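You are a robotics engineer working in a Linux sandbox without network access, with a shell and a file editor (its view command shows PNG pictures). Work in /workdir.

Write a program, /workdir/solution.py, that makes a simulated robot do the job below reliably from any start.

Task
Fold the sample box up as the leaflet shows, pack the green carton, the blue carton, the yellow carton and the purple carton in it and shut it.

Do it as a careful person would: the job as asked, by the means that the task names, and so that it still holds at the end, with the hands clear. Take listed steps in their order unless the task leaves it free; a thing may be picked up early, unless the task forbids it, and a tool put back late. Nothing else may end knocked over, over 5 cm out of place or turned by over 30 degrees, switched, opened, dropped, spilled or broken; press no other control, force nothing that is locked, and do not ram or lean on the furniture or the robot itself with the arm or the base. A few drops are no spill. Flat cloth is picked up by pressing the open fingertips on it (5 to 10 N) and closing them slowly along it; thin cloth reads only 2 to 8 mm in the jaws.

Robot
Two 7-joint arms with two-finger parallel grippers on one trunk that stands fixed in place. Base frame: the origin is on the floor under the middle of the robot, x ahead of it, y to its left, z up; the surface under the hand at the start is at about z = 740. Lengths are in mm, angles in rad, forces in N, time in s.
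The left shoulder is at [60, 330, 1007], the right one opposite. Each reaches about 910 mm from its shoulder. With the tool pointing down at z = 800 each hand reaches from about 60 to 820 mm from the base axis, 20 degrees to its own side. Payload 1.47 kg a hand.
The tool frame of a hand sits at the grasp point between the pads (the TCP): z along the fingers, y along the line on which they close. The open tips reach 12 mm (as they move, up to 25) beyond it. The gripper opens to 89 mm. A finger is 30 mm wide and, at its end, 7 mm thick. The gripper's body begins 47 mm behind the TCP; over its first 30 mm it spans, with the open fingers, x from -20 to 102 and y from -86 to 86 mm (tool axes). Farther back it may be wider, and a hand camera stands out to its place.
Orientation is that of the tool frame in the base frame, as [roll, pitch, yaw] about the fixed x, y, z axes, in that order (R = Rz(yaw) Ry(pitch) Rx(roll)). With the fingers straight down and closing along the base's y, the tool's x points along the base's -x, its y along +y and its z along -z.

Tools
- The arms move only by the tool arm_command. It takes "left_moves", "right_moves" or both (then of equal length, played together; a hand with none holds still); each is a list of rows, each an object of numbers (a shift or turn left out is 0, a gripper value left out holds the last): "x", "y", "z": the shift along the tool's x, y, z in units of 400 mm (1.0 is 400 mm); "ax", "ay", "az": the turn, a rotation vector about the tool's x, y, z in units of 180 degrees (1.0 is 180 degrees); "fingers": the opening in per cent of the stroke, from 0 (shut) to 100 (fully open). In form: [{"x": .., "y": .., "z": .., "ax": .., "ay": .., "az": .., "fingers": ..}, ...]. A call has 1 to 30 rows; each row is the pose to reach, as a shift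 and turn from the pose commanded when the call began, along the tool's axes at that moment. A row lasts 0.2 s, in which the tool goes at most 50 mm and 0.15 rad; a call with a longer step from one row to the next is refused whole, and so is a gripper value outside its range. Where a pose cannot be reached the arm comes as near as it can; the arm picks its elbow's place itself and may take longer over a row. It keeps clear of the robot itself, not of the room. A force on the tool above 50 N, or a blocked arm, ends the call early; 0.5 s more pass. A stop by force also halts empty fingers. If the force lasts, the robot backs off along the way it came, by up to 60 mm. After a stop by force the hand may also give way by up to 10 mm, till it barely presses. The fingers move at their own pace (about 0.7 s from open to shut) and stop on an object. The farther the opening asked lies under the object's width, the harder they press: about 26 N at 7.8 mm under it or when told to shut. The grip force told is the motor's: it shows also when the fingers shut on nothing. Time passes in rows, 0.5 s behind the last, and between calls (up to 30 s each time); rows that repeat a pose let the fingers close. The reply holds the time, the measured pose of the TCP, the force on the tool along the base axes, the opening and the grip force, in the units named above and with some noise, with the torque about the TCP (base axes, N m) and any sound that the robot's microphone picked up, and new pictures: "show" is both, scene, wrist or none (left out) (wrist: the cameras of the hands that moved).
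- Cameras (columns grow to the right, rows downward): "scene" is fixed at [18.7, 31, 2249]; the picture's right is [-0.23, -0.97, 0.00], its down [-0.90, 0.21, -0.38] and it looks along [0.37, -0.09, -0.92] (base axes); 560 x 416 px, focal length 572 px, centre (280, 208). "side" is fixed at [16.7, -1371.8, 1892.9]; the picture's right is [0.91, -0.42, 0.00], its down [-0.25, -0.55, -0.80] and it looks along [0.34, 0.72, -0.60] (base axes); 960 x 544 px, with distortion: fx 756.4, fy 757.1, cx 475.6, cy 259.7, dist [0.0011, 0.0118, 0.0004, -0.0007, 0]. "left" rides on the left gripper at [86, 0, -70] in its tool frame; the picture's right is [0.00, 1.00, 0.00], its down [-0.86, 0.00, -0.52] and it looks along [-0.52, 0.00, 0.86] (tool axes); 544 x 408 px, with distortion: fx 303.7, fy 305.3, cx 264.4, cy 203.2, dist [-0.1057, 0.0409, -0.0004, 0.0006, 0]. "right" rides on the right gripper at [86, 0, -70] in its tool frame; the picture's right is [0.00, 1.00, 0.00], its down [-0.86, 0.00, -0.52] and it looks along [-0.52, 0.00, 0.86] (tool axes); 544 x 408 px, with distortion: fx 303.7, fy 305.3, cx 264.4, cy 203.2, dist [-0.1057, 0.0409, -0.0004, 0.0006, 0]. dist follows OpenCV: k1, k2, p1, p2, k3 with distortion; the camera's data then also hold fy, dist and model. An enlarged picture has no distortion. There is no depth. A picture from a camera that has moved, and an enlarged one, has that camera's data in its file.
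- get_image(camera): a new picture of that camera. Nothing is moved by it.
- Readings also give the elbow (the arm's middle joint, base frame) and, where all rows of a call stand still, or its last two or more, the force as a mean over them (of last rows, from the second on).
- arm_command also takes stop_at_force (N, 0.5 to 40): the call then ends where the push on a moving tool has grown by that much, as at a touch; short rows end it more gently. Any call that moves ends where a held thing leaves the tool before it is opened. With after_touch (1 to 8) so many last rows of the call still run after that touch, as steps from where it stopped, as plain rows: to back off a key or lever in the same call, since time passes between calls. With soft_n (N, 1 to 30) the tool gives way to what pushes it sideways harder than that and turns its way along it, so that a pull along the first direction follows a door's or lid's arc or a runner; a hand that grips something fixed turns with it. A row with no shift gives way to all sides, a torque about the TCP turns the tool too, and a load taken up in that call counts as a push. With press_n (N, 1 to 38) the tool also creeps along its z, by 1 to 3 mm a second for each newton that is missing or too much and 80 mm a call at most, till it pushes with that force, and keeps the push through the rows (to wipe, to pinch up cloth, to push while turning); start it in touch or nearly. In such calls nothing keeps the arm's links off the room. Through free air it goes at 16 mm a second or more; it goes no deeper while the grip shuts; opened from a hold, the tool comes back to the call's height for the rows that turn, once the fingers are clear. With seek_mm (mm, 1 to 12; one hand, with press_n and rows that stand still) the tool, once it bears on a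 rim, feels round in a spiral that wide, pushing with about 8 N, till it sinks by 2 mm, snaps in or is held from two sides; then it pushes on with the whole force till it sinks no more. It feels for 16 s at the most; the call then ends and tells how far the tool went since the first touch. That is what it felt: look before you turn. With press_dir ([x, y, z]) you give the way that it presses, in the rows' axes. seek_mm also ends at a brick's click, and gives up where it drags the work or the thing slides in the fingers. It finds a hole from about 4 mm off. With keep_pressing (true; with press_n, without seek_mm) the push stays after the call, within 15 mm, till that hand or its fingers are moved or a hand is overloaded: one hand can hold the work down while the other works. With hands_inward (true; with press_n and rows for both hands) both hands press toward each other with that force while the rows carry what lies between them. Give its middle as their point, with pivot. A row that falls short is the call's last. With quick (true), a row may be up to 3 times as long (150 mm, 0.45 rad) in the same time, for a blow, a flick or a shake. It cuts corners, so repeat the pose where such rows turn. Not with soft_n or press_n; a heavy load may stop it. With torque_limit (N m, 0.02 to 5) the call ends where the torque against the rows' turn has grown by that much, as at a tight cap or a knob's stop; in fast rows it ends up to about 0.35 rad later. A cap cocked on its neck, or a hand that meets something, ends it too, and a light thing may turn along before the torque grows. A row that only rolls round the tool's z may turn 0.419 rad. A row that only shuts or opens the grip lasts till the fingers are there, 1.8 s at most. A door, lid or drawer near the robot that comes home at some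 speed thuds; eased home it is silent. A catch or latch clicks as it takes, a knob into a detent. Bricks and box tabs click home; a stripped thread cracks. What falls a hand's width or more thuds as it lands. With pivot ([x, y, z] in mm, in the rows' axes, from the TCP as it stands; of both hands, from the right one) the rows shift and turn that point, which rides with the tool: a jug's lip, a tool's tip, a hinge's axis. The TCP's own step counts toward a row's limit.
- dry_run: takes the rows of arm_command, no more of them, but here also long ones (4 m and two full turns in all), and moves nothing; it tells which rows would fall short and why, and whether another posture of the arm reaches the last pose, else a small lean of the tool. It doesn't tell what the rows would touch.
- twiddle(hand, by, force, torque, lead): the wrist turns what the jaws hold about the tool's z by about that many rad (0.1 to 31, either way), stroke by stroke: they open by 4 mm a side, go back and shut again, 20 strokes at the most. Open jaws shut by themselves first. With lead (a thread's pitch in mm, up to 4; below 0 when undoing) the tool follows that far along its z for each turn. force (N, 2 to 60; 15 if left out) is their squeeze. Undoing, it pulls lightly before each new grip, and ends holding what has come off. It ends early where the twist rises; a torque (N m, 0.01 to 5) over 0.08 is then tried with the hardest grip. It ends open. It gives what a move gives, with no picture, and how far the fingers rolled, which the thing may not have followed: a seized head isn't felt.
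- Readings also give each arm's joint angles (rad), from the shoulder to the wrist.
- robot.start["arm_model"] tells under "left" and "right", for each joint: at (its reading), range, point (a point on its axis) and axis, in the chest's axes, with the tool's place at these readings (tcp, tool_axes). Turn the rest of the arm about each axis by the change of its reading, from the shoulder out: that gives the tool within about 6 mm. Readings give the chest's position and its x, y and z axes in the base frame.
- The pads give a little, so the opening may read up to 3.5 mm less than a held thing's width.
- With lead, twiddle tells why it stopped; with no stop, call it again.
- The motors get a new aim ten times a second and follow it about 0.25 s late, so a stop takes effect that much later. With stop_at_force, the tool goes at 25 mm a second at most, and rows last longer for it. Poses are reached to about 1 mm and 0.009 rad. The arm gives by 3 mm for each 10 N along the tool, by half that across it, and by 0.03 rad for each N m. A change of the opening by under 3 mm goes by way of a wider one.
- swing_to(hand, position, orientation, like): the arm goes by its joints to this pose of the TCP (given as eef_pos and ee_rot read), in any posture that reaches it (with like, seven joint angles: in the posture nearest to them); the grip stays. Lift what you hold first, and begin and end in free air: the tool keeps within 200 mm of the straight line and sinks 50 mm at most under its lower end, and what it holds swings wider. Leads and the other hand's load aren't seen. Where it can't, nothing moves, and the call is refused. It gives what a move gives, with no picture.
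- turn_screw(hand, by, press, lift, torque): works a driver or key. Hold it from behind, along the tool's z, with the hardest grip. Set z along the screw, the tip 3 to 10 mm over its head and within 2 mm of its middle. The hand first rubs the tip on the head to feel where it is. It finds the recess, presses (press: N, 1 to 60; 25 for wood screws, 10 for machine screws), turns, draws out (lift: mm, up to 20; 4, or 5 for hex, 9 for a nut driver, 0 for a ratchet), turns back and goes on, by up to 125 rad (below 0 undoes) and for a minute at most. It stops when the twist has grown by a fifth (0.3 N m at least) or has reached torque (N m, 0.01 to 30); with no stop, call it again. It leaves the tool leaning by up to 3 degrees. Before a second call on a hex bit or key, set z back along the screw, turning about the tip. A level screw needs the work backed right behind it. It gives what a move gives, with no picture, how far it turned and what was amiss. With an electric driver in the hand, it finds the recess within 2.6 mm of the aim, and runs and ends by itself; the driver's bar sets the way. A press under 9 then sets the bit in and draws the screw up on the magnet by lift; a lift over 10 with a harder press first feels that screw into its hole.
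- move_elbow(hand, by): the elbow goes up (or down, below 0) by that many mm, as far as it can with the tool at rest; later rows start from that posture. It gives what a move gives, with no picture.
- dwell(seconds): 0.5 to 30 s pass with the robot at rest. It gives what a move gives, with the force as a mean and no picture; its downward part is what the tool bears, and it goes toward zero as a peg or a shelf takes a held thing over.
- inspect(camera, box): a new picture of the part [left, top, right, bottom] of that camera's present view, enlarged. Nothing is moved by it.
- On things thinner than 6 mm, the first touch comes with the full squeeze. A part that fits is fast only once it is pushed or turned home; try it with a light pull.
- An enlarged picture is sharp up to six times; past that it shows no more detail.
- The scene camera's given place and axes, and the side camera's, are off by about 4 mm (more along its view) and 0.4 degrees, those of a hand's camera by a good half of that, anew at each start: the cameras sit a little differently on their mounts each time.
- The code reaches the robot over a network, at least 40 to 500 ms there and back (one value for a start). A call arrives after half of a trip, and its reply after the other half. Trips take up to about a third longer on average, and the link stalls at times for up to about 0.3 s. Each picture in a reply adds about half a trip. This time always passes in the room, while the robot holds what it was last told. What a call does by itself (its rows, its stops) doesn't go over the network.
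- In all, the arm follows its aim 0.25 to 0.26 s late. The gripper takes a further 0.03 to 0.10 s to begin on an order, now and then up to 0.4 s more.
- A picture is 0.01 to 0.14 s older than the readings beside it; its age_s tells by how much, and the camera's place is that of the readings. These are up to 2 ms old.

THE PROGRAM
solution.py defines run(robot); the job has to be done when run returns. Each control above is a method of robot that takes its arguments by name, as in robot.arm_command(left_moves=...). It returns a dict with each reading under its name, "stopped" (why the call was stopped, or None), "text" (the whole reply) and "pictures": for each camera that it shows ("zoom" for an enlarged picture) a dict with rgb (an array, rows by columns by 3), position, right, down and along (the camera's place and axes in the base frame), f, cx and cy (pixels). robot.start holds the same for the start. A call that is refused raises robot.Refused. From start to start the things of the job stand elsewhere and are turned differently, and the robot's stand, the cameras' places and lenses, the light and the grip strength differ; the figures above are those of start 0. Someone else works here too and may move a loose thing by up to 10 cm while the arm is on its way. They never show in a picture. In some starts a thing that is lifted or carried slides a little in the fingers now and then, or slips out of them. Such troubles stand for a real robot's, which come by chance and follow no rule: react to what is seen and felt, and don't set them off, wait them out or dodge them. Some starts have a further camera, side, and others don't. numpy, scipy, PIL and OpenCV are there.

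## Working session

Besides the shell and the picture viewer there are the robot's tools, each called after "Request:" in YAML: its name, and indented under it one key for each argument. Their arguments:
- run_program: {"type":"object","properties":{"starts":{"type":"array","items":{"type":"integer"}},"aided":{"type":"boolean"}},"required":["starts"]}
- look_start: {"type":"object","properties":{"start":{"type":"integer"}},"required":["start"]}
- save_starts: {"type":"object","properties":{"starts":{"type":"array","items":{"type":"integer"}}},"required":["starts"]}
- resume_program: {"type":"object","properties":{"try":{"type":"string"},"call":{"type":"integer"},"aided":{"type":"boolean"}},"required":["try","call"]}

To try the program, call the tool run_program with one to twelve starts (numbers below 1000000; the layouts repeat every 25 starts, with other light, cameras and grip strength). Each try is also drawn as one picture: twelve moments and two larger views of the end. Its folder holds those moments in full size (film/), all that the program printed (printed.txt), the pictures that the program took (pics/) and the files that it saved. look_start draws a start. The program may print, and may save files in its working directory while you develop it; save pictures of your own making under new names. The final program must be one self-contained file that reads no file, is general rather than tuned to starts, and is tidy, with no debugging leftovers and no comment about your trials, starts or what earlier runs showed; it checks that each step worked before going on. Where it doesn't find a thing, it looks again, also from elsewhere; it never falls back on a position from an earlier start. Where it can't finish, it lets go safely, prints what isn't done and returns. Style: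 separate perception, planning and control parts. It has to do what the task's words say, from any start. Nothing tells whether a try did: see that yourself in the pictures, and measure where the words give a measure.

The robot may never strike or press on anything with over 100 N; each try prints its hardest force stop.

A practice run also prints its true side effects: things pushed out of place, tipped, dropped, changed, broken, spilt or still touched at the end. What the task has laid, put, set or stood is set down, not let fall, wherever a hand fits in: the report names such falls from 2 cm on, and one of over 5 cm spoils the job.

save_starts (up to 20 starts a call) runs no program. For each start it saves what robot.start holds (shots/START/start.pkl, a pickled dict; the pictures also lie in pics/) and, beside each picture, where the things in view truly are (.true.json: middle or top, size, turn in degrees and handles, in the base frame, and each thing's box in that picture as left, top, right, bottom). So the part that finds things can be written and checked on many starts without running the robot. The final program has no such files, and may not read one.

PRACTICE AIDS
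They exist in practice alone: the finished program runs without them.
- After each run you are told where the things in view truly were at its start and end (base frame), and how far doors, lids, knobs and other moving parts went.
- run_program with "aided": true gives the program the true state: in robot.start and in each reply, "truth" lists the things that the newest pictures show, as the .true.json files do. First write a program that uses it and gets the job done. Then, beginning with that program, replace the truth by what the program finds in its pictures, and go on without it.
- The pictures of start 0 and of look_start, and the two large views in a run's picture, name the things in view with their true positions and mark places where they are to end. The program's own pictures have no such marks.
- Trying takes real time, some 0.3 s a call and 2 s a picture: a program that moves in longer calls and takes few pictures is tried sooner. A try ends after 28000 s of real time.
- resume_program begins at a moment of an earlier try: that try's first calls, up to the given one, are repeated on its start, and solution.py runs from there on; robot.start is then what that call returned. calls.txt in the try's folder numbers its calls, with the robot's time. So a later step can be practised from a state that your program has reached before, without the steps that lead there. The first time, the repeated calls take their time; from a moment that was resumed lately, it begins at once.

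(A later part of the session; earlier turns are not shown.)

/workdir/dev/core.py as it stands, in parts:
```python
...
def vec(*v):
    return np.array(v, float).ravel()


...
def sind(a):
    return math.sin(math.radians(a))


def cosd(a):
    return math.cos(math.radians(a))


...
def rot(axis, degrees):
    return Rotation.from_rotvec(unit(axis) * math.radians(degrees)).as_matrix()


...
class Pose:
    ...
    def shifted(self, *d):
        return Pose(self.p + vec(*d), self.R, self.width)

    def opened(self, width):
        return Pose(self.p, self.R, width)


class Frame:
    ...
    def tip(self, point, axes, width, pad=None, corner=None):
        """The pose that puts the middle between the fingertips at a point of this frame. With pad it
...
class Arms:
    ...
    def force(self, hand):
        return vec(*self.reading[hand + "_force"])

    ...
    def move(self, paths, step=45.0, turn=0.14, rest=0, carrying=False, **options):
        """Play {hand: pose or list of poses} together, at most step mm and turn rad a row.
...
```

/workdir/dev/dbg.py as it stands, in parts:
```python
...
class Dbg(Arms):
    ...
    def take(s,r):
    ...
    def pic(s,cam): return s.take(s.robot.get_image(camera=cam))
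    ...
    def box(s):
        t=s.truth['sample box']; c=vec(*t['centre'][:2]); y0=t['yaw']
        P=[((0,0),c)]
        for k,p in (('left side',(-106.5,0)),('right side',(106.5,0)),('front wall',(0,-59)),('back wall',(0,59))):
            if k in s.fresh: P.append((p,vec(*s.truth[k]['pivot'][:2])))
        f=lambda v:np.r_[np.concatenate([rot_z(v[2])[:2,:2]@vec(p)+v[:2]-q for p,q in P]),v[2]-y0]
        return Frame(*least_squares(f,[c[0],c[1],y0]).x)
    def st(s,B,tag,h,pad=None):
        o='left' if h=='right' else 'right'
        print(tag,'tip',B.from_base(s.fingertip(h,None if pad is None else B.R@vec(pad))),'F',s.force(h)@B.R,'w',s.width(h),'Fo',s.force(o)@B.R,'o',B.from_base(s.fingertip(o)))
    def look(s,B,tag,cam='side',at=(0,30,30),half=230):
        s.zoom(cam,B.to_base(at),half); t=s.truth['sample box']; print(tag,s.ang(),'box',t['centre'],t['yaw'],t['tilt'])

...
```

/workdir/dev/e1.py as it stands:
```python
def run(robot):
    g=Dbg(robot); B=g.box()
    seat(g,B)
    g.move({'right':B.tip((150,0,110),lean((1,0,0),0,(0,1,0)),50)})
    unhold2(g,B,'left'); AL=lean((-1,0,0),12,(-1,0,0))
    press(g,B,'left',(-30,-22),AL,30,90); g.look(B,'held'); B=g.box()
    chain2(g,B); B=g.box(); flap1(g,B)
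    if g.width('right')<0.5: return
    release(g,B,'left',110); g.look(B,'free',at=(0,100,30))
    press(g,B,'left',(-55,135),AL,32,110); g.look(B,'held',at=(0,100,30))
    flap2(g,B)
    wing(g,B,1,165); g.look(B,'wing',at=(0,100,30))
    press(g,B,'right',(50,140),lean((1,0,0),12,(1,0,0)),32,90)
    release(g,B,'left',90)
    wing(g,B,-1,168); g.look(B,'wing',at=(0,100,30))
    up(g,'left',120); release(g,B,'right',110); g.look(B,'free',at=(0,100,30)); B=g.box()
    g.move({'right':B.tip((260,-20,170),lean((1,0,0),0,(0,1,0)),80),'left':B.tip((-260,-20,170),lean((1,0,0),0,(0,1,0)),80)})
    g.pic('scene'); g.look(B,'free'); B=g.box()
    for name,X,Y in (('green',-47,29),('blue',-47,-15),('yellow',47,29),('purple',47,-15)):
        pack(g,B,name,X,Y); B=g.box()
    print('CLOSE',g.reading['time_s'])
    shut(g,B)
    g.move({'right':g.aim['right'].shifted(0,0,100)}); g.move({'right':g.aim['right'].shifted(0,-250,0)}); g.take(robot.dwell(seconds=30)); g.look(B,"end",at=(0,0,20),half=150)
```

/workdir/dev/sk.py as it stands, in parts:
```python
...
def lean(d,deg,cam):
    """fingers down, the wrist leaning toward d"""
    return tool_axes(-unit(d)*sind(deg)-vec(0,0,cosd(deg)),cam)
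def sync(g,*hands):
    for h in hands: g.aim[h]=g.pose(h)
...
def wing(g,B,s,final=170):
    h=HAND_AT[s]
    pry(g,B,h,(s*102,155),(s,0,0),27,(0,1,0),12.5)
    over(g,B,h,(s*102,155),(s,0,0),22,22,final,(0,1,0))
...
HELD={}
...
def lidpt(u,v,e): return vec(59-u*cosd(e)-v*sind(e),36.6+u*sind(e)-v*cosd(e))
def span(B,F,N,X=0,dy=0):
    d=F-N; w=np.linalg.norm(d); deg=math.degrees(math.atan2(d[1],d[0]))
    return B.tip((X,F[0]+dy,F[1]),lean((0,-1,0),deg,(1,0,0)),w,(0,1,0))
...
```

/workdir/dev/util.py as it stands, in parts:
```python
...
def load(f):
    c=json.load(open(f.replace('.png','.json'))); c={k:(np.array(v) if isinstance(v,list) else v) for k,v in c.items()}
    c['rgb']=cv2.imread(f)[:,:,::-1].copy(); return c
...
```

```bash
cd /workdir; grep -n "lid=9[0-9]\|lid=8[7-9]\|lid=10[0-9]" runs/0*/printed.txt | cut -c1-220 | tail -30; tail -c 3500 runs/039_start0/printed.txt
```

```text
runs/026_start0/printed.txt:10:  lbe=93 ls=90 bw=18 wt=92 iw=87 fw=89 rs=90 rbe=93 lid=103 rlw=8 box [450.0, -23.0, 741.0] -90.0 0
runs/032_start0/printed.txt:83:  bw=91 wt=92 rfe=89 iw=87 fw=89 rs=90 rbe=90 lid=87 rlw=-14 lf=-6 box [418.0, 13.0, 741.0] -105.0 0
runs/032_start0/printed.txt:85:  bw=91 wt=92 rfe=89 iw=87 fw=89 rs=89 rbe=90 lid=88 rlw=-15 lf=-6 box [418.0, 13.0, 741.0] -105.0 0
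runs/032_start0/printed.txt:87:  bw=91 wt=92 rfe=89 iw=87 fw=89 rs=89 rbe=90 lid=87 rlw=-13 lf=-6 box [418.0, 13.0, 741.0] -106.0 0
runs/035_start0/printed.txt:79:  bw=91 wt=91 rfe=89 iw=87 fw=89 rs=90 lid=89 llw=92 rlw=94 lf=102 box [449.0, -22.0, 741.0] -90.0 0
runs/035_start0/printed.txt:81:  bw=91 wt=91 rfe=89 iw=87 fw=89 rs=90 lid=93 llw=92 rlw=94 lf=102 box [449.0, -22.0, 741.0] -90.0 0
runs/035_start0/printed.txt:83:  bw=90 wt=91 rfe=89 iw=87 fw=89 rs=90 lid=90 llw=92 rlw=94 lf=102 box [449.0, -22.0, 741.0] -90.0 0
runs/037_start0/printed.txt:99:  lbe=95 bw=18 wt=92 iw=86 fw=89 rbe=96 lid=93 llw=95 rlw=92 lf=71 box [344.0, -20.0, 741.0] -92.0 0
runs/037_start0/printed.txt:102:  lbe=97 bw=14 wt=92 iw=86 fw=89 rbe=98 lid=96 llw=95 rlw=92 lf=76 box [344.0, -19.0, 741.0] -92.0 0
runs/037_start0/printed.txt:106:off lbe=94 bw=11 wt=92 iw=86 fw=89 rbe=93 lid=91 llw=95 rlw=92 lf=69 box [340.0, -20.0, 740.0] -92.0 8
runs/037_start0/printed.txt:107:off lbe=94 bw=12 wt=92 iw=86 fw=89 rbe=93 lid=90 llw=95 rlw=92 lf=69 box [340.0, -20.0, 740.0] -92.0 7
runs/037_start0/printed.txt:109:end lbe=94 bw=12 wt=92 iw=86 fw=89 rbe=93 lid=90 llw=95 rlw=92 lf=69 box [340.0, -20.0, 740.0] -92.0 7
runs/039_start0/printed.txt:94:  bw=67 wt=92 rfe=89 iw=86 fw=89 rs=90 rbe=93 lid=92 rlw=0 lf=92 box [427.0, 14.0, 741.0] -96.0 0
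runs/039_start0/printed.txt:98:  bw=67 wt=92 rfe=89 iw=86 fw=89 rs=90 rbe=93 lid=92 rlw=0 lf=98 box [427.0, 14.0, 741.0] -96.0 0
runs/039_start0/printed.txt:102:  bw=67 wt=92 rfe=89 iw=86 fw=89 rs=90 rbe=93 lid=97 rlw=0 lf=100 box [428.0, 14.0, 741.0] -96.0 0
runs/039_start0/printed.txt:105:  bw=68 wt=92 rfe=89 iw=86 fw=89 rs=90 rbe=93 lid=100 rlw=-2 lf=102 box [428.0, 14.0, 741.0] -96.0 0
runs/039_start0/printed.txt:108:  bw=75 wt=92 rfe=89 iw=86 fw=89 rs=90 rbe=93 lid=93 rlw=-1 lf=56 box [427.0, 14.0, 741.0] -97.0 0
runs/039_start0/printed.txt:111:  bw=74 wt=92 rfe=89 iw=86 fw=89 rs=90 rbe=93 lid=97 rlw=-6 lf=42 box [427.0, 14.0, 741.0] -97.0 0
runs/039_start0/printed.txt:114:  bw=75 wt=92 rfe=89 iw=86 fw=89 rs=90 rbe=93 lid=96 rlw=-7 lf=41 box [413.0, 18.0, 741.0] -96.0 0
runs/039_start0/printed.txt:117:  bw=76 wt=92 rfe=89 iw=86 fw=89 rs=90 rbe=93 lid=95 rlw=-6 lf=42 box [413.0, 18.0, 741.0] -96.0 0
runs/039_start0/printed.txt:119:off bw=68 wt=92 rfe=89 iw=86 fw=89 rs=90 rbe=93 lid=96 rlw=-2 lf=44 box [413.0, 17.0, 741.0] -96.0 0
runs/039_start0/printed.txt:120:off bw=68 wt=92 rfe=89 iw=86 fw=89 rs=90 rbe=93 lid=96 rlw=-1 lf=44 box [413.0, 17.0, 741.0] -96.0 0

  lbe=93 ls=90 bw=52 wt=92 iw=86 fw=89 rbe=93 lid=46 rlw=1 lf=51 box [432.0, 11.0, 741.0] -97.0 0
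None
(80, 70, 60) tip [ 22.1  18.4 111.8] F [-0.2  0.2  0.9] w 61.6 Fo [ 0.7 -0.4 -1.3] o [-13.6 -77.   22.6]
  ls=90 bw=67 wt=92 rfe=89 iw=86 fw=89 rs=90 lid=58 rlw=1 lf=51 box [432.0, 11.0, 741.0] -97.0 0
None
(50, 40) tip [22.2 -5.4 93. ] F [-0.7  0.5  1.3] w 62.1 Fo [-0.3  0.8 -0.4] o [-13.6 -77.1  22.6]
  ls=90 bw=73 wt=92 rfe=89 iw=86 fw=89 rs=90 lid=69 rlw=1 lf=51 box [432.0, 11.0, 741.0] -97.0 0
None
(30, 21) tip [ 22.1 -20.2  68.9] F [-0.1  0.6  0.7] w 61.6 Fo [-1.2  0.3 -0.3] o [-13.6 -77.1  22.6]
  ls=90 wt=92 rfe=89 iw=86 fw=89 rs=90 lid=85 llw=-0 rlw=1 lf=51 box [432.0, 11.0, 741.0] -97.0 0
None
  lbe=93 bw=73 wt=92 rfe=89 iw=86 fw=89 rbe=93 lid=86 rlw=1 lf=51 box [432.0, 11.0, 741.0] -97.0 0
None
stop tip [ 22.2 -19.   69.1] F [-0.5  0.7  0.5] w 61.6 Fo [1.3 1.9 0.3] o [32.9 77.6 14.8]
  lbe=93 bw=76 wt=92 rfe=89 iw=86 fw=89 rbe=93 lid=82 rlw=1 lf=51 box [426.0, 13.0, 741.0] -97.0 0
None
near tip [ 22.3 -59.4  66.4] F [-0.   1.2  0.6] w 55.0 Fo [-0.2  0.6  0.4] o [33.6 77.2 14.2]
  bw=77 wt=92 rfe=89 iw=86 fw=89 rs=90 rbe=93 lid=81 rlw=1 lf=51 box [426.0, 13.0, 741.0] -97.0 0
   ! stopped in row 4 (right hand): the held thing left the tool; the commanded pose is now the measured one
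   ! stopped in row 1 (right hand): the held thing left the tool; the commanded pose is now the measured one
None
push 98.0 tip [ 21.4 -38.6  57.9] F [-1.4 -6.7  2.8] w 32.8 Fo [0.6 5.4 0.5] o [30.6 83.8 14.6]
  bw=67 wt=92 rfe=89 iw=86 fw=89 rs=90 rbe=93 lid=92 rlw=0 lf=92 box [427.0, 14.0, 741.0] -96.0 0
back 8.294487530194786 err -1.593071358820211
None
push 95.5 tip [ 21.1 -36.7  58. ] F [-0.1 -7.1  1.9] w 31.6 Fo [0.4 5.6 0.3] o [30.3 84.4 14.6]
  bw=67 wt=92 rfe=89 iw=86 fw=89 rs=90 rbe=93 lid=92 rlw=0 lf=98 box [427.0, 14.0, 741.0] -96.0 0
back 8.908333417618906 err -0.23322187215593004
None
down tip [ 21.1 -38.1  47.6] F [-1.  -6.1  1.7] w 31.6 Fo [1.4 5.9 0. ] o [30.2 84.4 14.7]
  bw=67 wt=92 rfe=89 iw=86 fw=89 rs=90 rbe=93 lid=97 rlw=0 lf=100 box [428.0, 14.0, 741.0] -96.0 0
None
down tip [ 21.1 -38.4  41.5] F [ 0.3 -6.3  4.1] w 31.2 Fo [0.3 4.9 0.3] o [30.1 84.3 14.8]
  bw=68 wt=92 rfe=89 iw=86 fw=89 rs=90 rbe=93 lid=100 rlw=-2 lf=102 box [428.0, 14.0, 741.0] -96.0 0
None
let tip [ 22.7 -23.9  54.9] F [-0.   0.2  0.4] w 62.4 Fo [ 0.4  0.  -0.6] o [31.5 81.5 14.7]
  bw=75 wt=92 rfe=89 iw=86 fw=89 rs=90 rbe=93 lid=93 rlw=-1 lf=56 box [427.0, 14.0, 741.0] -97.0 0
None
4 tip [ 22.4 -19.3  49.2] F [3.5 3.3 8.7] w 63.9 Fo [ 0.1  0.5 -0.2] o [31.6 81.5 14.8]
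  bw=74 wt=92 rfe=89 iw=86 fw=89 rs=90 rbe=93 lid=97 rlw=-6 lf=42 box [427.0, 14.0, 741.0] -97.0 0
None
-2 tip [ 20.6 -19.8  39.6] F [-0.3  2.8  5.4] w 65.1 Fo [0.8 1.2 0.9] o [31.6 81.5 14.7]
  bw=75 wt=92 rfe=89 iw=86 fw=89 rs=90 rbe=93 lid=96 rlw=-7 lf=41 box [413.0, 18.0, 741.0] -96.0 0
None
-6 tip [ 19.9 -20.4  33.7] F [-0.2  1.8  8. ] w 65.1 Fo [-0.2  0.9  0.3] o [31.5 81.5 14.8]
  bw=76 wt=92 rfe=89 iw=86 fw=89 rs=90 rbe=93 lid=95 rlw=-6 lf=42 box [413.0, 18.0, 741.0] -96.0 0
   ! stopped in row 4 (right hand): the held thing left the tool; the commanded pose is now the measured one
off bw=68 wt=92 rfe=89 iw=86 fw=89 rs=90 rbe=93 lid=96 rlw=-2 lf=44 box [413.0, 17.0, 741.0] -96.0 0
off bw=68 wt=92 rfe=89 iw=86 fw=89 rs=90 rbe=93 lid=96 rlw=-1 lf=44 box [413.0, 17.0, 741.0] -96.0 0
end lbe=93 ls=90 bw=43 rfe=89 rs=90 rbe=93 lid=57 llw=-1 rlw=-1 lf=45 box [412.0, 18.0, 741.0] -97.0 0
```

```bash
cd /workdir; python3 - <<'E'
import json,glob
f=sorted(glob.glob('shots/0/pics/*scene*.true.json'))[0]
d=json.load(open(f))
for t in (d if isinstance(d,list) else d.get('things',d)): print(json.dumps(t)[:420])
E
ls runs/039_start0 runs/039_start0/film; tail -5 runs/039_start0/calls.txt; ls -la --time-style=full-iso runs/039_start0 | head
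```

```text
{"name": "sample box", "centre": [542.0, 40.0, 742.0], "size": [213.0, 118.0, 3.0], "yaw": 166.0, "tilt": 0, "foot_top_z": [740.0, 743.0], "box": [214, 213, 260, 287]}
{"name": "green carton", "centre": [721.0, 269.0, 750.0], "size": [40.0, 70.0, 21.0], "yaw": -174.0, "tilt": 0, "foot_top_z": [740.0, 761.0], "box": [133, 196, 161, 218]}
{"name": "sample box inside", "top": [541.0, 38.0, 743.0], "size": [186.0, 81.0], "yaw": 166.0}
{"name": "blue carton", "centre": [690.0, 185.0, 750.0], "size": [40.0, 70.0, 21.0], "yaw": -108.0, "tilt": 0, "foot_top_z": [740.0, 761.0], "box": [168, 198, 187, 224]}
{"name": "yellow carton", "centre": [402.0, -325.0, 750.0], "size": [40.0, 70.0, 21.0], "yaw": 160.0, "tilt": 0, "foot_top_z": [740.0, 761.0], "box": [364, 258, 391, 277]}
{"name": "purple carton", "centre": [534.0, -446.0, 750.0], "size": [40.0, 70.0, 21.0], "yaw": 95.0, "tilt": 0, "foot_top_z": [740.0, 761.0], "box": [396, 203, 417, 228]}
{"name": "sample box lid flap", "centre": [490.0, -169.0, 742.0], "handles": [[488.0, -175.0, 742.0]], "moves": "turns", "axis": [-0.97, 0.24, 0.0], "pivot": [493.0, -156.0, 742.0], "now": -0.0, "shut_open": [90.0, 0.0], "box": [310, 241, 320, 284]}
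{"name": "sample box right lid wing", "centre": [394.0, -78.0, 742.0], "handles": [[386.0, -84.0, 742.0]], "moves": "turns", "axis": [0.24, 0.97, 0.0], "pivot": [407.0, -79.0, 742.0], "now": 0.0, "shut_open": [90.0, 0.0], "box": [273, 285, 307, 296]}
{"name": "sample box lid", "centre": [506.0, -104.0, 742.0], "moves": "turns", "axis": [-0.97, 0.24, 0.0], "pivot": [519.0, -51.0, 741.0], "now": 0.0, "shut_open": [90.0, 0.0], "box": [270, 216, 310, 286]}
{"name": "sample box back wall", "centre": [523.0, -35.0, 742.0], "moves": "turns", "axis": [-0.97, 0.24, 0.0], "pivot": [527.0, -17.0, 742.0], "now": -0.0, "shut_open": [90.0, 0.0], "box": [257, 214, 273, 287]}
{"name": "sample box right back ear", "centre": [403.0, -4.0, 742.0], "handles": [[404.0, -19.0, 742.0]], "moves": "turns", "axis": [-0.97, 0.24, 0.0], "pivot": [407.0, 16.0, 742.0], "now": 0.0, "shut_open": [90.0, 0.0], "box": [256, 288, 272, 299]}
{"name": "sample box left lid wing", "centre": [616.0, -134.0, 742.0], "handles": [[621.0, -142.0, 742.0]], "moves": "turns", "axis": [-0.24, -0.97, 0.0], "pivot": [605.0, -129.0, 742.0], "now": 0.0, "shut_open": [90.0, 0.0], "box": [275, 207, 308, 216]}
{"name": "sample box left back ear", "centre": [643.0, -64.0, 742.0], "handles": [[633.0, -76.0, 742.0]], "moves": "turns", "axis": [-0.97, 0.24, 0.0], "pivot": [649.0, -44.0, 742.0], "now": 0.0, "shut_open": [90.0, 0.0], "box": [259, 203, 274, 213]}
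{"name": "sample box right side", "centre": [421.0, 70.0, 742.0], "moves": "turns", "axis": [0.24, 0.97, 0.0], "pivot": [438.0, 66.0, 742.0], "now": -0.0, "shut_open": [90.0, 0.0], "box": [214, 286, 256, 299]}
{"name": "sample box left side", "centre": [662.0, 10.0, 742.0], "moves": "turns", "axis": [-0.24, -0.97, 0.0], "pivot": [645.0, 14.0, 742.0], "now": -0.0, "shut_open": [90.0, 0.0], "box": [220, 202, 259, 214]}
{"name": "sample box front wall", "centre": [560.0, 114.0, 742.0], "moves": "turns", "axis": [0.97, -0.24, 0.0], "pivot": [556.0, 97.0, 742.0], "now": -0.0, "shut_open": [90.0, 0.0], "box": [201, 213, 219, 286]}
runs/039_start0:
calls.txt
film
film.png
pics
printed.txt
solution.py

runs/039_start0/film:
00_185s.png
01_209s.png
02_220s.png
03_247s.png
04_281s.png
05_298s.png
06_329s.png
07_347s.png
08_387s.png
09_430s.png
10_462s.png
11_505s.png
251 469.8 s inspect
252 471.3 s arm_command
253 474.0 s arm_command
254 504.7 s dwell
255 504.8 s inspect
total 1424
drwxr-xr-x  4 agent agent    4096 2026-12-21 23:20:00.774206917 +0000 .
drwxr-xr-x 39 agent agent    4096 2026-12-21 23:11:15.586188817 +0000 ..
-rw-r--r--  1 agent agent    5638 1970-01-01 00:00:00.000000000 +0000 calls.txt
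drwxr-xr-x  2 agent agent    4096 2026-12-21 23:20:00.718206916 +0000 film
-rw-r--r--  1 agent agent 1379784 1970-01-01 00:00:00.000000000 +0000 film.png
drwxr-xr-x  2 agent agent    4096 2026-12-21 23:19:40.659316070 +0000 pics
-rw-r--r--  1 agent agent    9151 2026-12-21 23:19:40.702206226 +0000 printed.txt
-rw-r--r--  1 agent agent   38712 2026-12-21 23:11:15.594154477 +0000 solution.py
```

```bash
cd /workdir
cat >> dev/sk.py <<'E'
PRESS={}
def press(g,B,h,at,A,N=24,z0=110,z=3):
    out=-A[:,2]*vec(1,1,0); z=z+15*abs(A[2,0])*0.6
    g.move({h:[B.tip((*at,z0),A,0),B.tip((*at,z+11),A,0)]},rest=1); sync(g,h)
    P=lambda n:B.tip(vec(*at,z)+n*(0.27*out+vec(0,-0.17,-0.58)),A,0)
    g.move({h:[P(0),P(0.7*N)]},step=5,rest=2); PRESS[h]=[P,0.7*N]; HELD[h]=P(-3)
    harder(g,B,h,N)
def harder(g,B,h,N):
    P,n=PRESS[h]; n+=N-g.force(h)[2]
    g.move({h:P(n)},step=4,rest=2); PRESS[h][1]=n
    g.st(B,'hold',h); print('  n',n)
E
python3 - <<'E'
s=open('/workdir/dev/e1.py').read()
s=s.replace("press(g,B,'left',(-55,135),AL,32,110)","press(g,B,'left',(-55,135),AL,14,110)")
s=s.replace("    wing(g,B,1,165)","    harder(g,B,'left',31)\n    wing(g,B,1,165)")
s=s.replace("    g.move({'right':B.tip((260,-20,170)","    if min(g.truth[k]['now'] for k in ('left lid wing','right lid wing'))<80: return\n    g.move({'right':B.tip((260,-20,170)")
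open('/workdir/dev/e1.py','w').write(s)
E
cat dev/b.sh; sh dev/b.sh
```

```text
cd /workdir; cat dev/core.py dev/dbg.py dev/sk.py dev/e1.py > solution.py; python3 -m py_compile solution.py
```

Request:
resume_program:
  try: "023_start0"
  call: 97
  aided: true

```text
start 0: the program ran to its end; ended at 502 s after 157 calls; force stops 0; side effects: none; picture: runs/040_start0/film.png
truly, at the start (base frame, mm): sample box middle [542.0, 40.0, 742.0], turned 166.0 degrees; green carton middle [721.0, 269.0, 750.0], turned -174.0 degrees; sample box inside top [541.0, 38.0, 743.0], turned 166.0 degrees; blue carton middle [690.0, 185.0, 750.0], turned -108.0 degrees; yellow carton middle [402.0, -325.0, 750.0], turned 160.0 degrees; purple carton middle [534.0, -446.0, 750.0], turned 95.0 degrees; sample box lid flap middle [490.0, -169.0, 742.0], turned to -0.0 degrees (shut 90.0, open 0.0); sample box right lid wing middle [394.0, -78.0, 742.0], turned to 0.0 degrees (shut 90.0, open 0.0); sample box lid middle [506.0, -104.0, 742.0], turned to 0.0 degrees (shut 90.0, open 0.0); sample box back wall middle [523.0, -35.0, 742.0], turned to -0.0 degrees (shut 90.0, open 0.0); sample box right back ear middle [403.0, -4.0, 742.0], turned to 0.0 degrees (shut 90.0, open 0.0); sample box left lid wing middle [616.0, -134.0, 742.0], turned to 0.0 degrees (shut 90.0, open 0.0); sample box left back ear middle [643.0, -64.0, 742.0], turned to 0.0 degrees (shut 90.0, open 0.0); sample box right side middle [421.0, 70.0, 742.0], turned to -0.0 degrees (shut 90.0, open 0.0); sample box left side middle [662.0, 10.0, 742.0], turned to -0.0 degrees (shut 90.0, open 0.0); sample box front wall middle [560.0, 114.0, 742.0], turned to -0.0 degrees (shut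 90.0, open 0.0)
truly, at the end (base frame, mm): sample box middle [435.0, -16.0, 741.0], turned -94.0 degrees; green carton middle [467.0, 30.0, 753.0], turned 176.0 degrees; sample box inside top [436.0, -16.0, 743.0], turned -94.0 degrees; blue carton middle [423.0, 31.0, 753.0], turned 177.0 degrees; yellow carton middle [462.0, -65.0, 753.0], turned 177.0 degrees; purple carton middle [417.0, -63.0, 753.0], turned 177.0 degrees; sample box left lid wing middle [497.0, 82.0, 821.0], turned to 91.8 degrees (shut 90.0, open 0.0); sample box right lid wing middle [484.0, -120.0, 821.0], turned to 96.8 degrees (shut 90.0, open 0.0); sample box left back ear middle [494.0, 67.0, 759.0], turned to 93.5 degrees (shut 90.0, open 0.0); sample box left side middle [441.0, 90.0, 759.0], turned to 90.2 degrees (shut 90.0, open 0.0); sample box right side middle [428.0, -122.0, 759.0], turned to 90.2 degrees (shut 90.0, open 0.0); sample box lid flap middle [481.0, -19.0, 883.0], turned to 37.5 degrees (shut 90.0, open 0.0); sample box right front ear middle [374.0, -97.0, 759.0], turned to 89.4 degrees (shut 90.0, open 0.0); sample box lid middle [503.0, -20.0, 822.0], turned to 50.5 degrees (shut 90.0, open 0.0); sample box right back ear middle [484.0, -105.0, 759.0], turned to 93.3 degrees (shut 90.0, open 0.0); sample box back wall middle [504.0, -20.0, 755.0], turned to 52.3 degrees (shut 90.0, open 0.0)
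truly, parts that move: sample box lid flap turns from 90 (shut) to 0 (open) degrees: -0 at the start, -9.2 to 106.4 on the way, 37.5 at the end; sample box right lid wing turns from 90 (shut) to 0 (open) degrees: 0 at the start, 0 to 164.4 on the way, 96.8 at the end; sample box lid turns from 90 (shut) to 0 (open) degrees: 0 at the start, -0.1 to 85.9 on the way, 50.5 at the end; sample box back wall turns from 90 (shut) to 0 (open) degrees: -0 at the start, -0 to 91.1 on the way, 52.3 at the end; sample box right back ear turns from 90 (shut) to 0 (open) degrees: 0 at the start, 0 to 96.4 on the way, 93.3 at the end; sample box left lid wing turns from 90 (shut) to 0 (open) degrees: 0 at the start, 0 to 155.9 on the way, 91.8 at the end; sample box left back ear turns from 90 (shut) to 0 (open) degrees: 0 at the start, 0 to 93.5 on the way, 93.5 at the end; sample box right side turns from 90 (shut) to 0 (open) degrees: -0 at the start, -0 to 90.3 on the way, 90.2 at the end
one
stop tip [ 22.6 -19.9  70.2] F [-0.8  1.3  1.9] w 61.4 Fo [-0.4 -0.2 -0.2] o [34.2 75.7 14.5]
  lbe=93 bw=91 wt=92 rfe=89 iw=86 fw=89 rbe=93 lid=66 rlw=97 lf=52 box [444.0, -18.0, 741.0] -93.0 0
None
near tip [ 22.  -60.8  68.3] F [-0.5  0.4  1.2] w 55.4 Fo [-0.7 -0.7  0.7] o [34.2 75.6 13.7]
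  lbe=93 bw=90 wt=92 rfe=89 iw=86 fw=89 rbe=93 lid=67 rlw=97 lf=52 box [444.0, -18.0, 741.0] -93.0 0
None
push 98.0 tip [ 21.6 -41.3  59.3] F [ 1.2 -5.   2.8] w 34.4 Fo [0.2 4.4 0.3] o [33.4 77.9 14.1]
  lbe=93 bw=88 wt=92 rfe=89 iw=86 fw=89 rbe=93 lid=70 rlw=97 lf=106 box [445.0, -17.0, 741.0] -93.0 0
back 2.386049052785083 err 1.656202856537412
None
push 100.6 tip [ 21.3 -43.7  60.7] F [ 0.6 -4.7  2.9] w 36.6 Fo [ 0.7  2.7 -0.5] o [33.2 77.8 14.1]
  lbe=93 bw=88 wt=92 rfe=89 iw=86 fw=89 rbe=93 lid=70 rlw=97 lf=98 box [445.0, -17.0, 741.0] -93.0 0
back 2.2748086008426043 err -0.6482214793331309
None
down tip [ 21.1 -45.3  49.6] F [-0.8 -4.6  2.1] w 36.6 Fo [0.1 4.8 0.7] o [33.  78.2 14.2]
  bw=88 wt=92 rfe=89 iw=86 fw=89 rs=90 rbe=93 lid=76 rlw=97 lf=98 box [445.0, -17.0, 741.0] -93.0 0
None
down tip [ 21.4 -45.5  42.1] F [ 0.3 -5.4  1.8] w 36.3 Fo [-0.   4.2 -0.1] o [33.  78.3 14.3]
  bw=88 wt=92 rfe=89 iw=86 fw=89 rs=90 rbe=93 lid=80 rlw=97 lf=98 box [446.0, -17.0, 741.0] -93.0 0
None
let tip [ 22.  -26.5  56.1] F [ 0.4  1.2 -0.4] w 62.3 Fo [-0.6 -0.9 -0.2] o [33.9 75.6 14. ]
  lbe=93 bw=91 wt=92 rfe=89 iw=86 fw=89 rbe=93 lid=77 rlw=97 lf=57 box [443.0, -17.0, 741.0] -94.0 0
None
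4 tip [ 21.6 -26.   45.9] F [ 0.9 -0.2  3.3] w 62.3 Fo [-0.3 -0.4  0. ] o [33.9 75.5 14. ]
  lbe=93 bw=91 wt=92 rfe=89 iw=86 fw=89 rbe=93 lid=83 rlw=97 lf=43 box [443.0, -17.0, 741.0] -94.0 0
None
-2 tip [ 21.5 -21.7  40.9] F [0.7 3.1 8.8] w 64.0 Fo [-0.9  0.4 -0.3] o [33.9 75.5 14. ]
  bw=91 wt=92 rfe=89 iw=86 fw=89 rs=90 rbe=93 lid=85 rlw=97 lf=27 box [443.0, -17.0, 741.0] -94.0 0
None
-6 tip [ 20.5 -21.4  35.1] F [-0.3  3.6  7.2] w 65.0 Fo [ 0.  -0.7 -0.6] o [33.9 75.6 14. ]
  bw=91 wt=92 rfe=89 iw=86 fw=89 rs=90 rbe=96 lid=86 rlw=97 lf=20 box [436.0, -16.0, 741.0] -93.0 0
   ! stopped in row 3 (right hand): the held thing left the tool; the commanded pose is now the measured one
off bw=86 wt=92 rfe=89 iw=86 fw=89 rs=90 rbe=93 lid=78 rlw=97 lf=37 box [435.0, -16.0, 741.0] -93.0 0
off bw=86 wt=92 rfe=89 iw=86 fw=89 rs=90 rbe=93 lid=78 rlw=97 lf=37 box [435.0, -16.0, 741.0] -93.0 0
end lbe=94 ls=90 bw=52 rfe=89 rs=90 rbe=93 lid=50 llw=92 rlw=97 lf=38 box [435.0, -16.0, 741.0] -94.0 0
```

```bash
cd /workdir; grep -n "CLOSE" -A22 runs/040_start0/printed.txt | cut -c1-170; grep -n "hold\|^over\|^wing\|rest" runs/040_start0/printed.txt | cut -c1-150 | head -30; sed -n 195,250p runs/040_start0/calls.txt | tr '\n' ';'
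```

```text
66:CLOSE 403.6
67-None
68-None
69-edge tip [ 21.6 190.9  28.3] F [0.9 2.9 0.8] w 71.2 Fo [ 0.1 -0.1 -0.4] o [-14.  -77.1  23.5]
70-  ls=90 bw=9 wt=92 iw=86 fw=89 rbe=93 lid=16 llw=92 rlw=97 lf=58 box [444.0, -18.0, 741.0] -93.0 0
71-None
72-up tip [ 22.8  67.9 124.3] F [0.9 0.  0.5] w 71.2 Fo [-0.4 -0.2 -0.2] o [-14.4 -76.9  23.5]
73-  ls=90 bw=57 wt=92 iw=86 fw=89 rbe=93 lid=40 llw=92 rlw=97 lf=52 box [444.0, -18.0, 741.0] -93.0 0
74-None
75-(80, 70, 60) tip [ 22.5  17.1 113.5] F [0.4 0.8 1.1] w 62.0 Fo [-0.2 -1.1 -0.7] o [-14.5 -76.8  23.5]
76-  ls=90 bw=72 wt=92 rfe=89 iw=86 fw=89 lid=51 llw=92 rlw=97 lf=52 box [444.0, -18.0, 741.0] -93.0 0
77-None
78-(50, 40) tip [21.9 -6.1 94.9] F [-1.   1.4  1.3] w 62.0 Fo [ 0.   0.  -0.6] o [-14.5 -76.8  23.5]
79-  ls=90 wt=92 rfe=89 iw=86 fw=89 rs=90 lid=53 llw=92 rlw=97 lf=52 box [444.0, -18.0, 741.0] -93.0 0
80-None
81-(30, 21) tip [ 22.4 -20.9  70.1] F [ 0.4 -0.2  1.9] w 61.7 Fo [-0.2 -0.2  0. ] o [-14.5 -76.8  23.5]
82-  ls=90 wt=92 rfe=89 iw=86 fw=89 rs=90 lid=66 llw=92 rlw=97 lf=52 box [444.0, -18.0, 741.0] -93.0 0
83-None
84-  lbe=93 bw=91 wt=92 rfe=89 iw=86 fw=89 rbe=93 lid=66 rlw=97 lf=52 box [444.0, -18.0, 741.0] -93.0 0
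85-None
86-stop tip [ 22.6 -19.9  70.2] F [-0.8  1.3  1.9] w 61.4 Fo [-0.4 -0.2 -0.2] o [34.2 75.7 14.5]
87-  lbe=93 bw=91 wt=92 rfe=89 iw=86 fw=89 rbe=93 lid=66 rlw=97 lf=52 box [444.0, -18.0, 741.0] -93.0 0
88-None
5:hold tip [-29.4 -20.5   5.5] F [-4.8 -4.6 32.2] w 0.4 Fo [ 0.8 -0.9  0.1] o [149.6  -0.2 109.5]
10: rest lbe=93 ls=90 bw=14 wt=93 iw=86 fw=89 rs=90 rbe=93 lid=26 rlw=1 box [450.0, -22.0, 741.0] -90.0 0
24:hold tip [-54.3 135.3   7.4] F [-1.7 -2.5 13.6] w 0.4 Fo [ 1.4  1.2 -0.5] o [ 70.3 199.8   7.3]
27:over tip [ 36.7 193.9  22. ] F [1.9 5.2 3.2] w 46.4 Fo [-0.5 -3.  10.4] o [-53.3 134.    5.9]
29: rest lbe=93 ls=90 bw=10 wt=92 iw=86 rbe=93 lid=12 llw=1 rlw=1 lf=52 box [449.0, -18.0, 771.0] -93.0 22
30:hold tip [-53.2 134.    5.6] F [-1.5 -5.1 25.9] w 0.4 Fo [ 0.5 -1.2 -0.2] o [ 35.7 205.1  69.1]
34:over tip [ 81.2 156.3   9.2] F [1.8 2.4 2.4] w 45.4 Fo [-1.3 -4.6 26.2] o [-53.8 134.5   5.4]
36:wing lbe=93 ls=90 bw=10 iw=86 rs=90 rbe=93 lid=12 llw=1 rlw=97 lf=52 box [449.0, -18.0, 771.0] -93.0 22
37:hold tip [ 49.7 139.8   5.3] F [ 0.6 -4.5 29.5] w 0.1 Fo [-0.5 -3.  25.1] o [-53.8 134.6   5.4]
41:over tip [-79.3 156.2  11.4] F [-0.9  0.6  3.5] w 44.8 Fo [ 0.1 -4.4 29.6] o [ 49.9 140.5   5.3]
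43:wing lbe=93 ls=90 bw=10 rfe=89 rs=90 rbe=93 lid=12 llw=92 rlw=97 lf=52 box [450.0, -18.0, 771.0] -93.0 22
195 374.7 s arm_command;196 377.3 s arm_command;197 379.0 s arm_command;198 380.2 s arm_command;199 382.8 s arm_command;200 384.4 s arm_command;201 384.6 s inspect;202 388.3 s arm_command;203 390.8 s arm_command;204 393.6 s arm_command;205 397.2 s arm_command;206 398.9 s arm_command;207 400.0 s arm_command;208 401.9 s arm_command;209 403.6 s arm_command;210 403.7 s inspect;211 410.1 s arm_command;212 412.0 s arm_command;213 412.1 s inspect;214 415.1 s arm_command;215 415.2 s inspect;216 417.4 s arm_command;217 417.6 s inspect;218 419.3 s arm_command;219 419.5 s inspect;220 421.3 s arm_command;221 421.4 s inspect;222 428.4 s arm_command;223 430.2 s arm_command;224 430.4 s inspect;225 432.2 s arm_command;226 432.3 s inspect;227 434.5 s arm_command;228 434.6 s inspect;229 436.2 s arm_command;230 436.4 s inspect;231 438.2 s arm_command;232 438.4 s inspect;233 440.0 s arm_command;234 440.1 s inspect;235 441.5 s arm_command;236 441.6 s inspect;237 444.2 s arm_command;238 444.4 s inspect;239 445.9 s arm_command;240 446.1 s inspect;241 447.7 s arm_command;242 447.8 s inspect;243 449.7 s arm_command;244 449.9 s inspect;245 460.6 s dwell;246 461.8 s arm_command;247 464.1 s arm_command;248 464.2 s inspect;249 468.0 s arm_command;250 468.1 s inspect;
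```

```bash
cd /workdir
cat >> dev/sk.py <<'E'
def shut(g,B,X=22):
    h='right'; out=vec(0,1,0)
    def T(a,p,dz=0): return B.tip((X,60.5+141*cosd(a)-p,1.5+141*sind(a)-14+dz),lean(out,6*max(0,1-a/50),(1,0,0)),70,out)
    def U(e,r=86,w=62): F=lidpt(r,-1.5,e); return span(B,F,F-vec(w,0),X)
    AF=rot((1,0,0),12)@lean((-1,0,0),25,(0,-1,0)); S=lambda x,y,z:B.tip((x,y,z),AF,0,corner=(0,1,0))
    g.move({h:[B.tip((150,120,170),lean(out,0,(1,0,0)),76),T(16,-26,110),T(16,-26)],
            'left':[B.tip((-170,-70,150),lean((1,0,0),0,(1,0,0)),0),S(-50,-75,90),S(-15,-70,26)]},rest=1); sync(g,h,'left')
    g.move({h:[T(16,7)],'left':S(-15,-62,26)},step=6); g.st(B,'edge',h,out)
    g.move({h:[T(a,8*(1-a/150),-6*a/90) for a in (20,25,32,40,48,56,64,72,80,86)]},step=22,rest=1); g.st(B,'up',h,out)
    g.move({h:[U(e) for e in (80,70,60,50,40,30,21)]},step=12,rest=1); g.st(B,'arc',h,out)
    AL=lean((-1,0,0),30,(0,1,0)); S2=lambda x,y,z:B.tip((x,y,z),AL,0,corner=(0,-1,0))
    g.move({'left':[S(-20,-72,30),S(-120,-80,110),B.tip((-230,-20,170),lean((1,0,0),0,(1,0,0)),0),S2(-150,110,130),S2(-40,85,50),S2(X+12,72,14)]},rest=1); sync(g,'left')
    g.look(B,' ',at=(0,0,40),half=170); B=g.box()
    g.move({'left':S2(X+12,60.5,14)},step=4,rest=1); g.st(B,'stop',h,out)
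    def G(e,u,v=15): return span(B,lidpt(70,-1.5,e),lidpt(u,v,e),X)
    W=35.
    def H(e,N):
        d=vec(N)-lidpt(0,-1.5,e); u0=d@vec(-cosd(e),sind(e)); v0=d@vec(-sind(e),-cosd(e))
        return span(B,lidpt(u0-math.sqrt(W*W-v0*v0),-1.5,e),vec(N),X).opened(W)
    g.move({h:[G(21,146,0),G(21,135,15),G(21,122)]},step=8,rest=1); g.st(B,'near',h,-out)
    u=100.5
    g.move({h:[G(21,112),H(21,lidpt(u,15,21))]},step=4,rest=2); g.st(B,'push',h,-out); g.look(B,' ',at=(0,0,40),half=170)
    g.move({h:[H(15,lidpt(u,15,15)),H(11,lidpt(u,15,11))]},step=4,rest=1); g.st(B,'down',h,-out); g.look(B,' ',at=(0,0,40),half=170)
    for e,N in ((8,(-45,40.5)),(6,(-54,41.5)),(3,(-57,45)),(0,(-57,47)),(-3,(-57,45)),(-6,(-57,42))):
        g.move({h:H(e,N)},step=4,rest=1); g.st(B,str(e),h,out); g.look(B,' ',at=(0,0,40),half=170)
        if g.force(h)[2]>14: break
    g.take(g.robot.dwell(seconds=5))
    g.move({h:g.aim[h].shifted(0,0,25)},step=4,rest=2); g.look(B,'off',at=(0,0,40),half=170)
    g.move({'left':[S2(X+12,75,14),S2(-60,90,100),S2(-220,60,170)]},step=25); g.look(B,'off',at=(0,0,40),half=170)
E
cp dev/e1.py dev/e1_full.py
cat > dev/e1.py <<'E'
def run(robot):
    g=Dbg(robot); g.pic('scene'); B=g.box(); g.look(B,'start'); B=g.box()
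    if min(g.truth[k]['now'] for k in ('left lid wing','right lid wing'))<80: return
    shut(g,B)
    g.move({'right':g.aim['right'].shifted(0,0,100)}); g.move({'right':g.aim['right'].shifted(0,-250,0)}); g.take(robot.dwell(seconds=30)); g.look(B,"end",at=(0,0,20),half=150)
E
sh dev/b.sh
```

```text
(no output)
```

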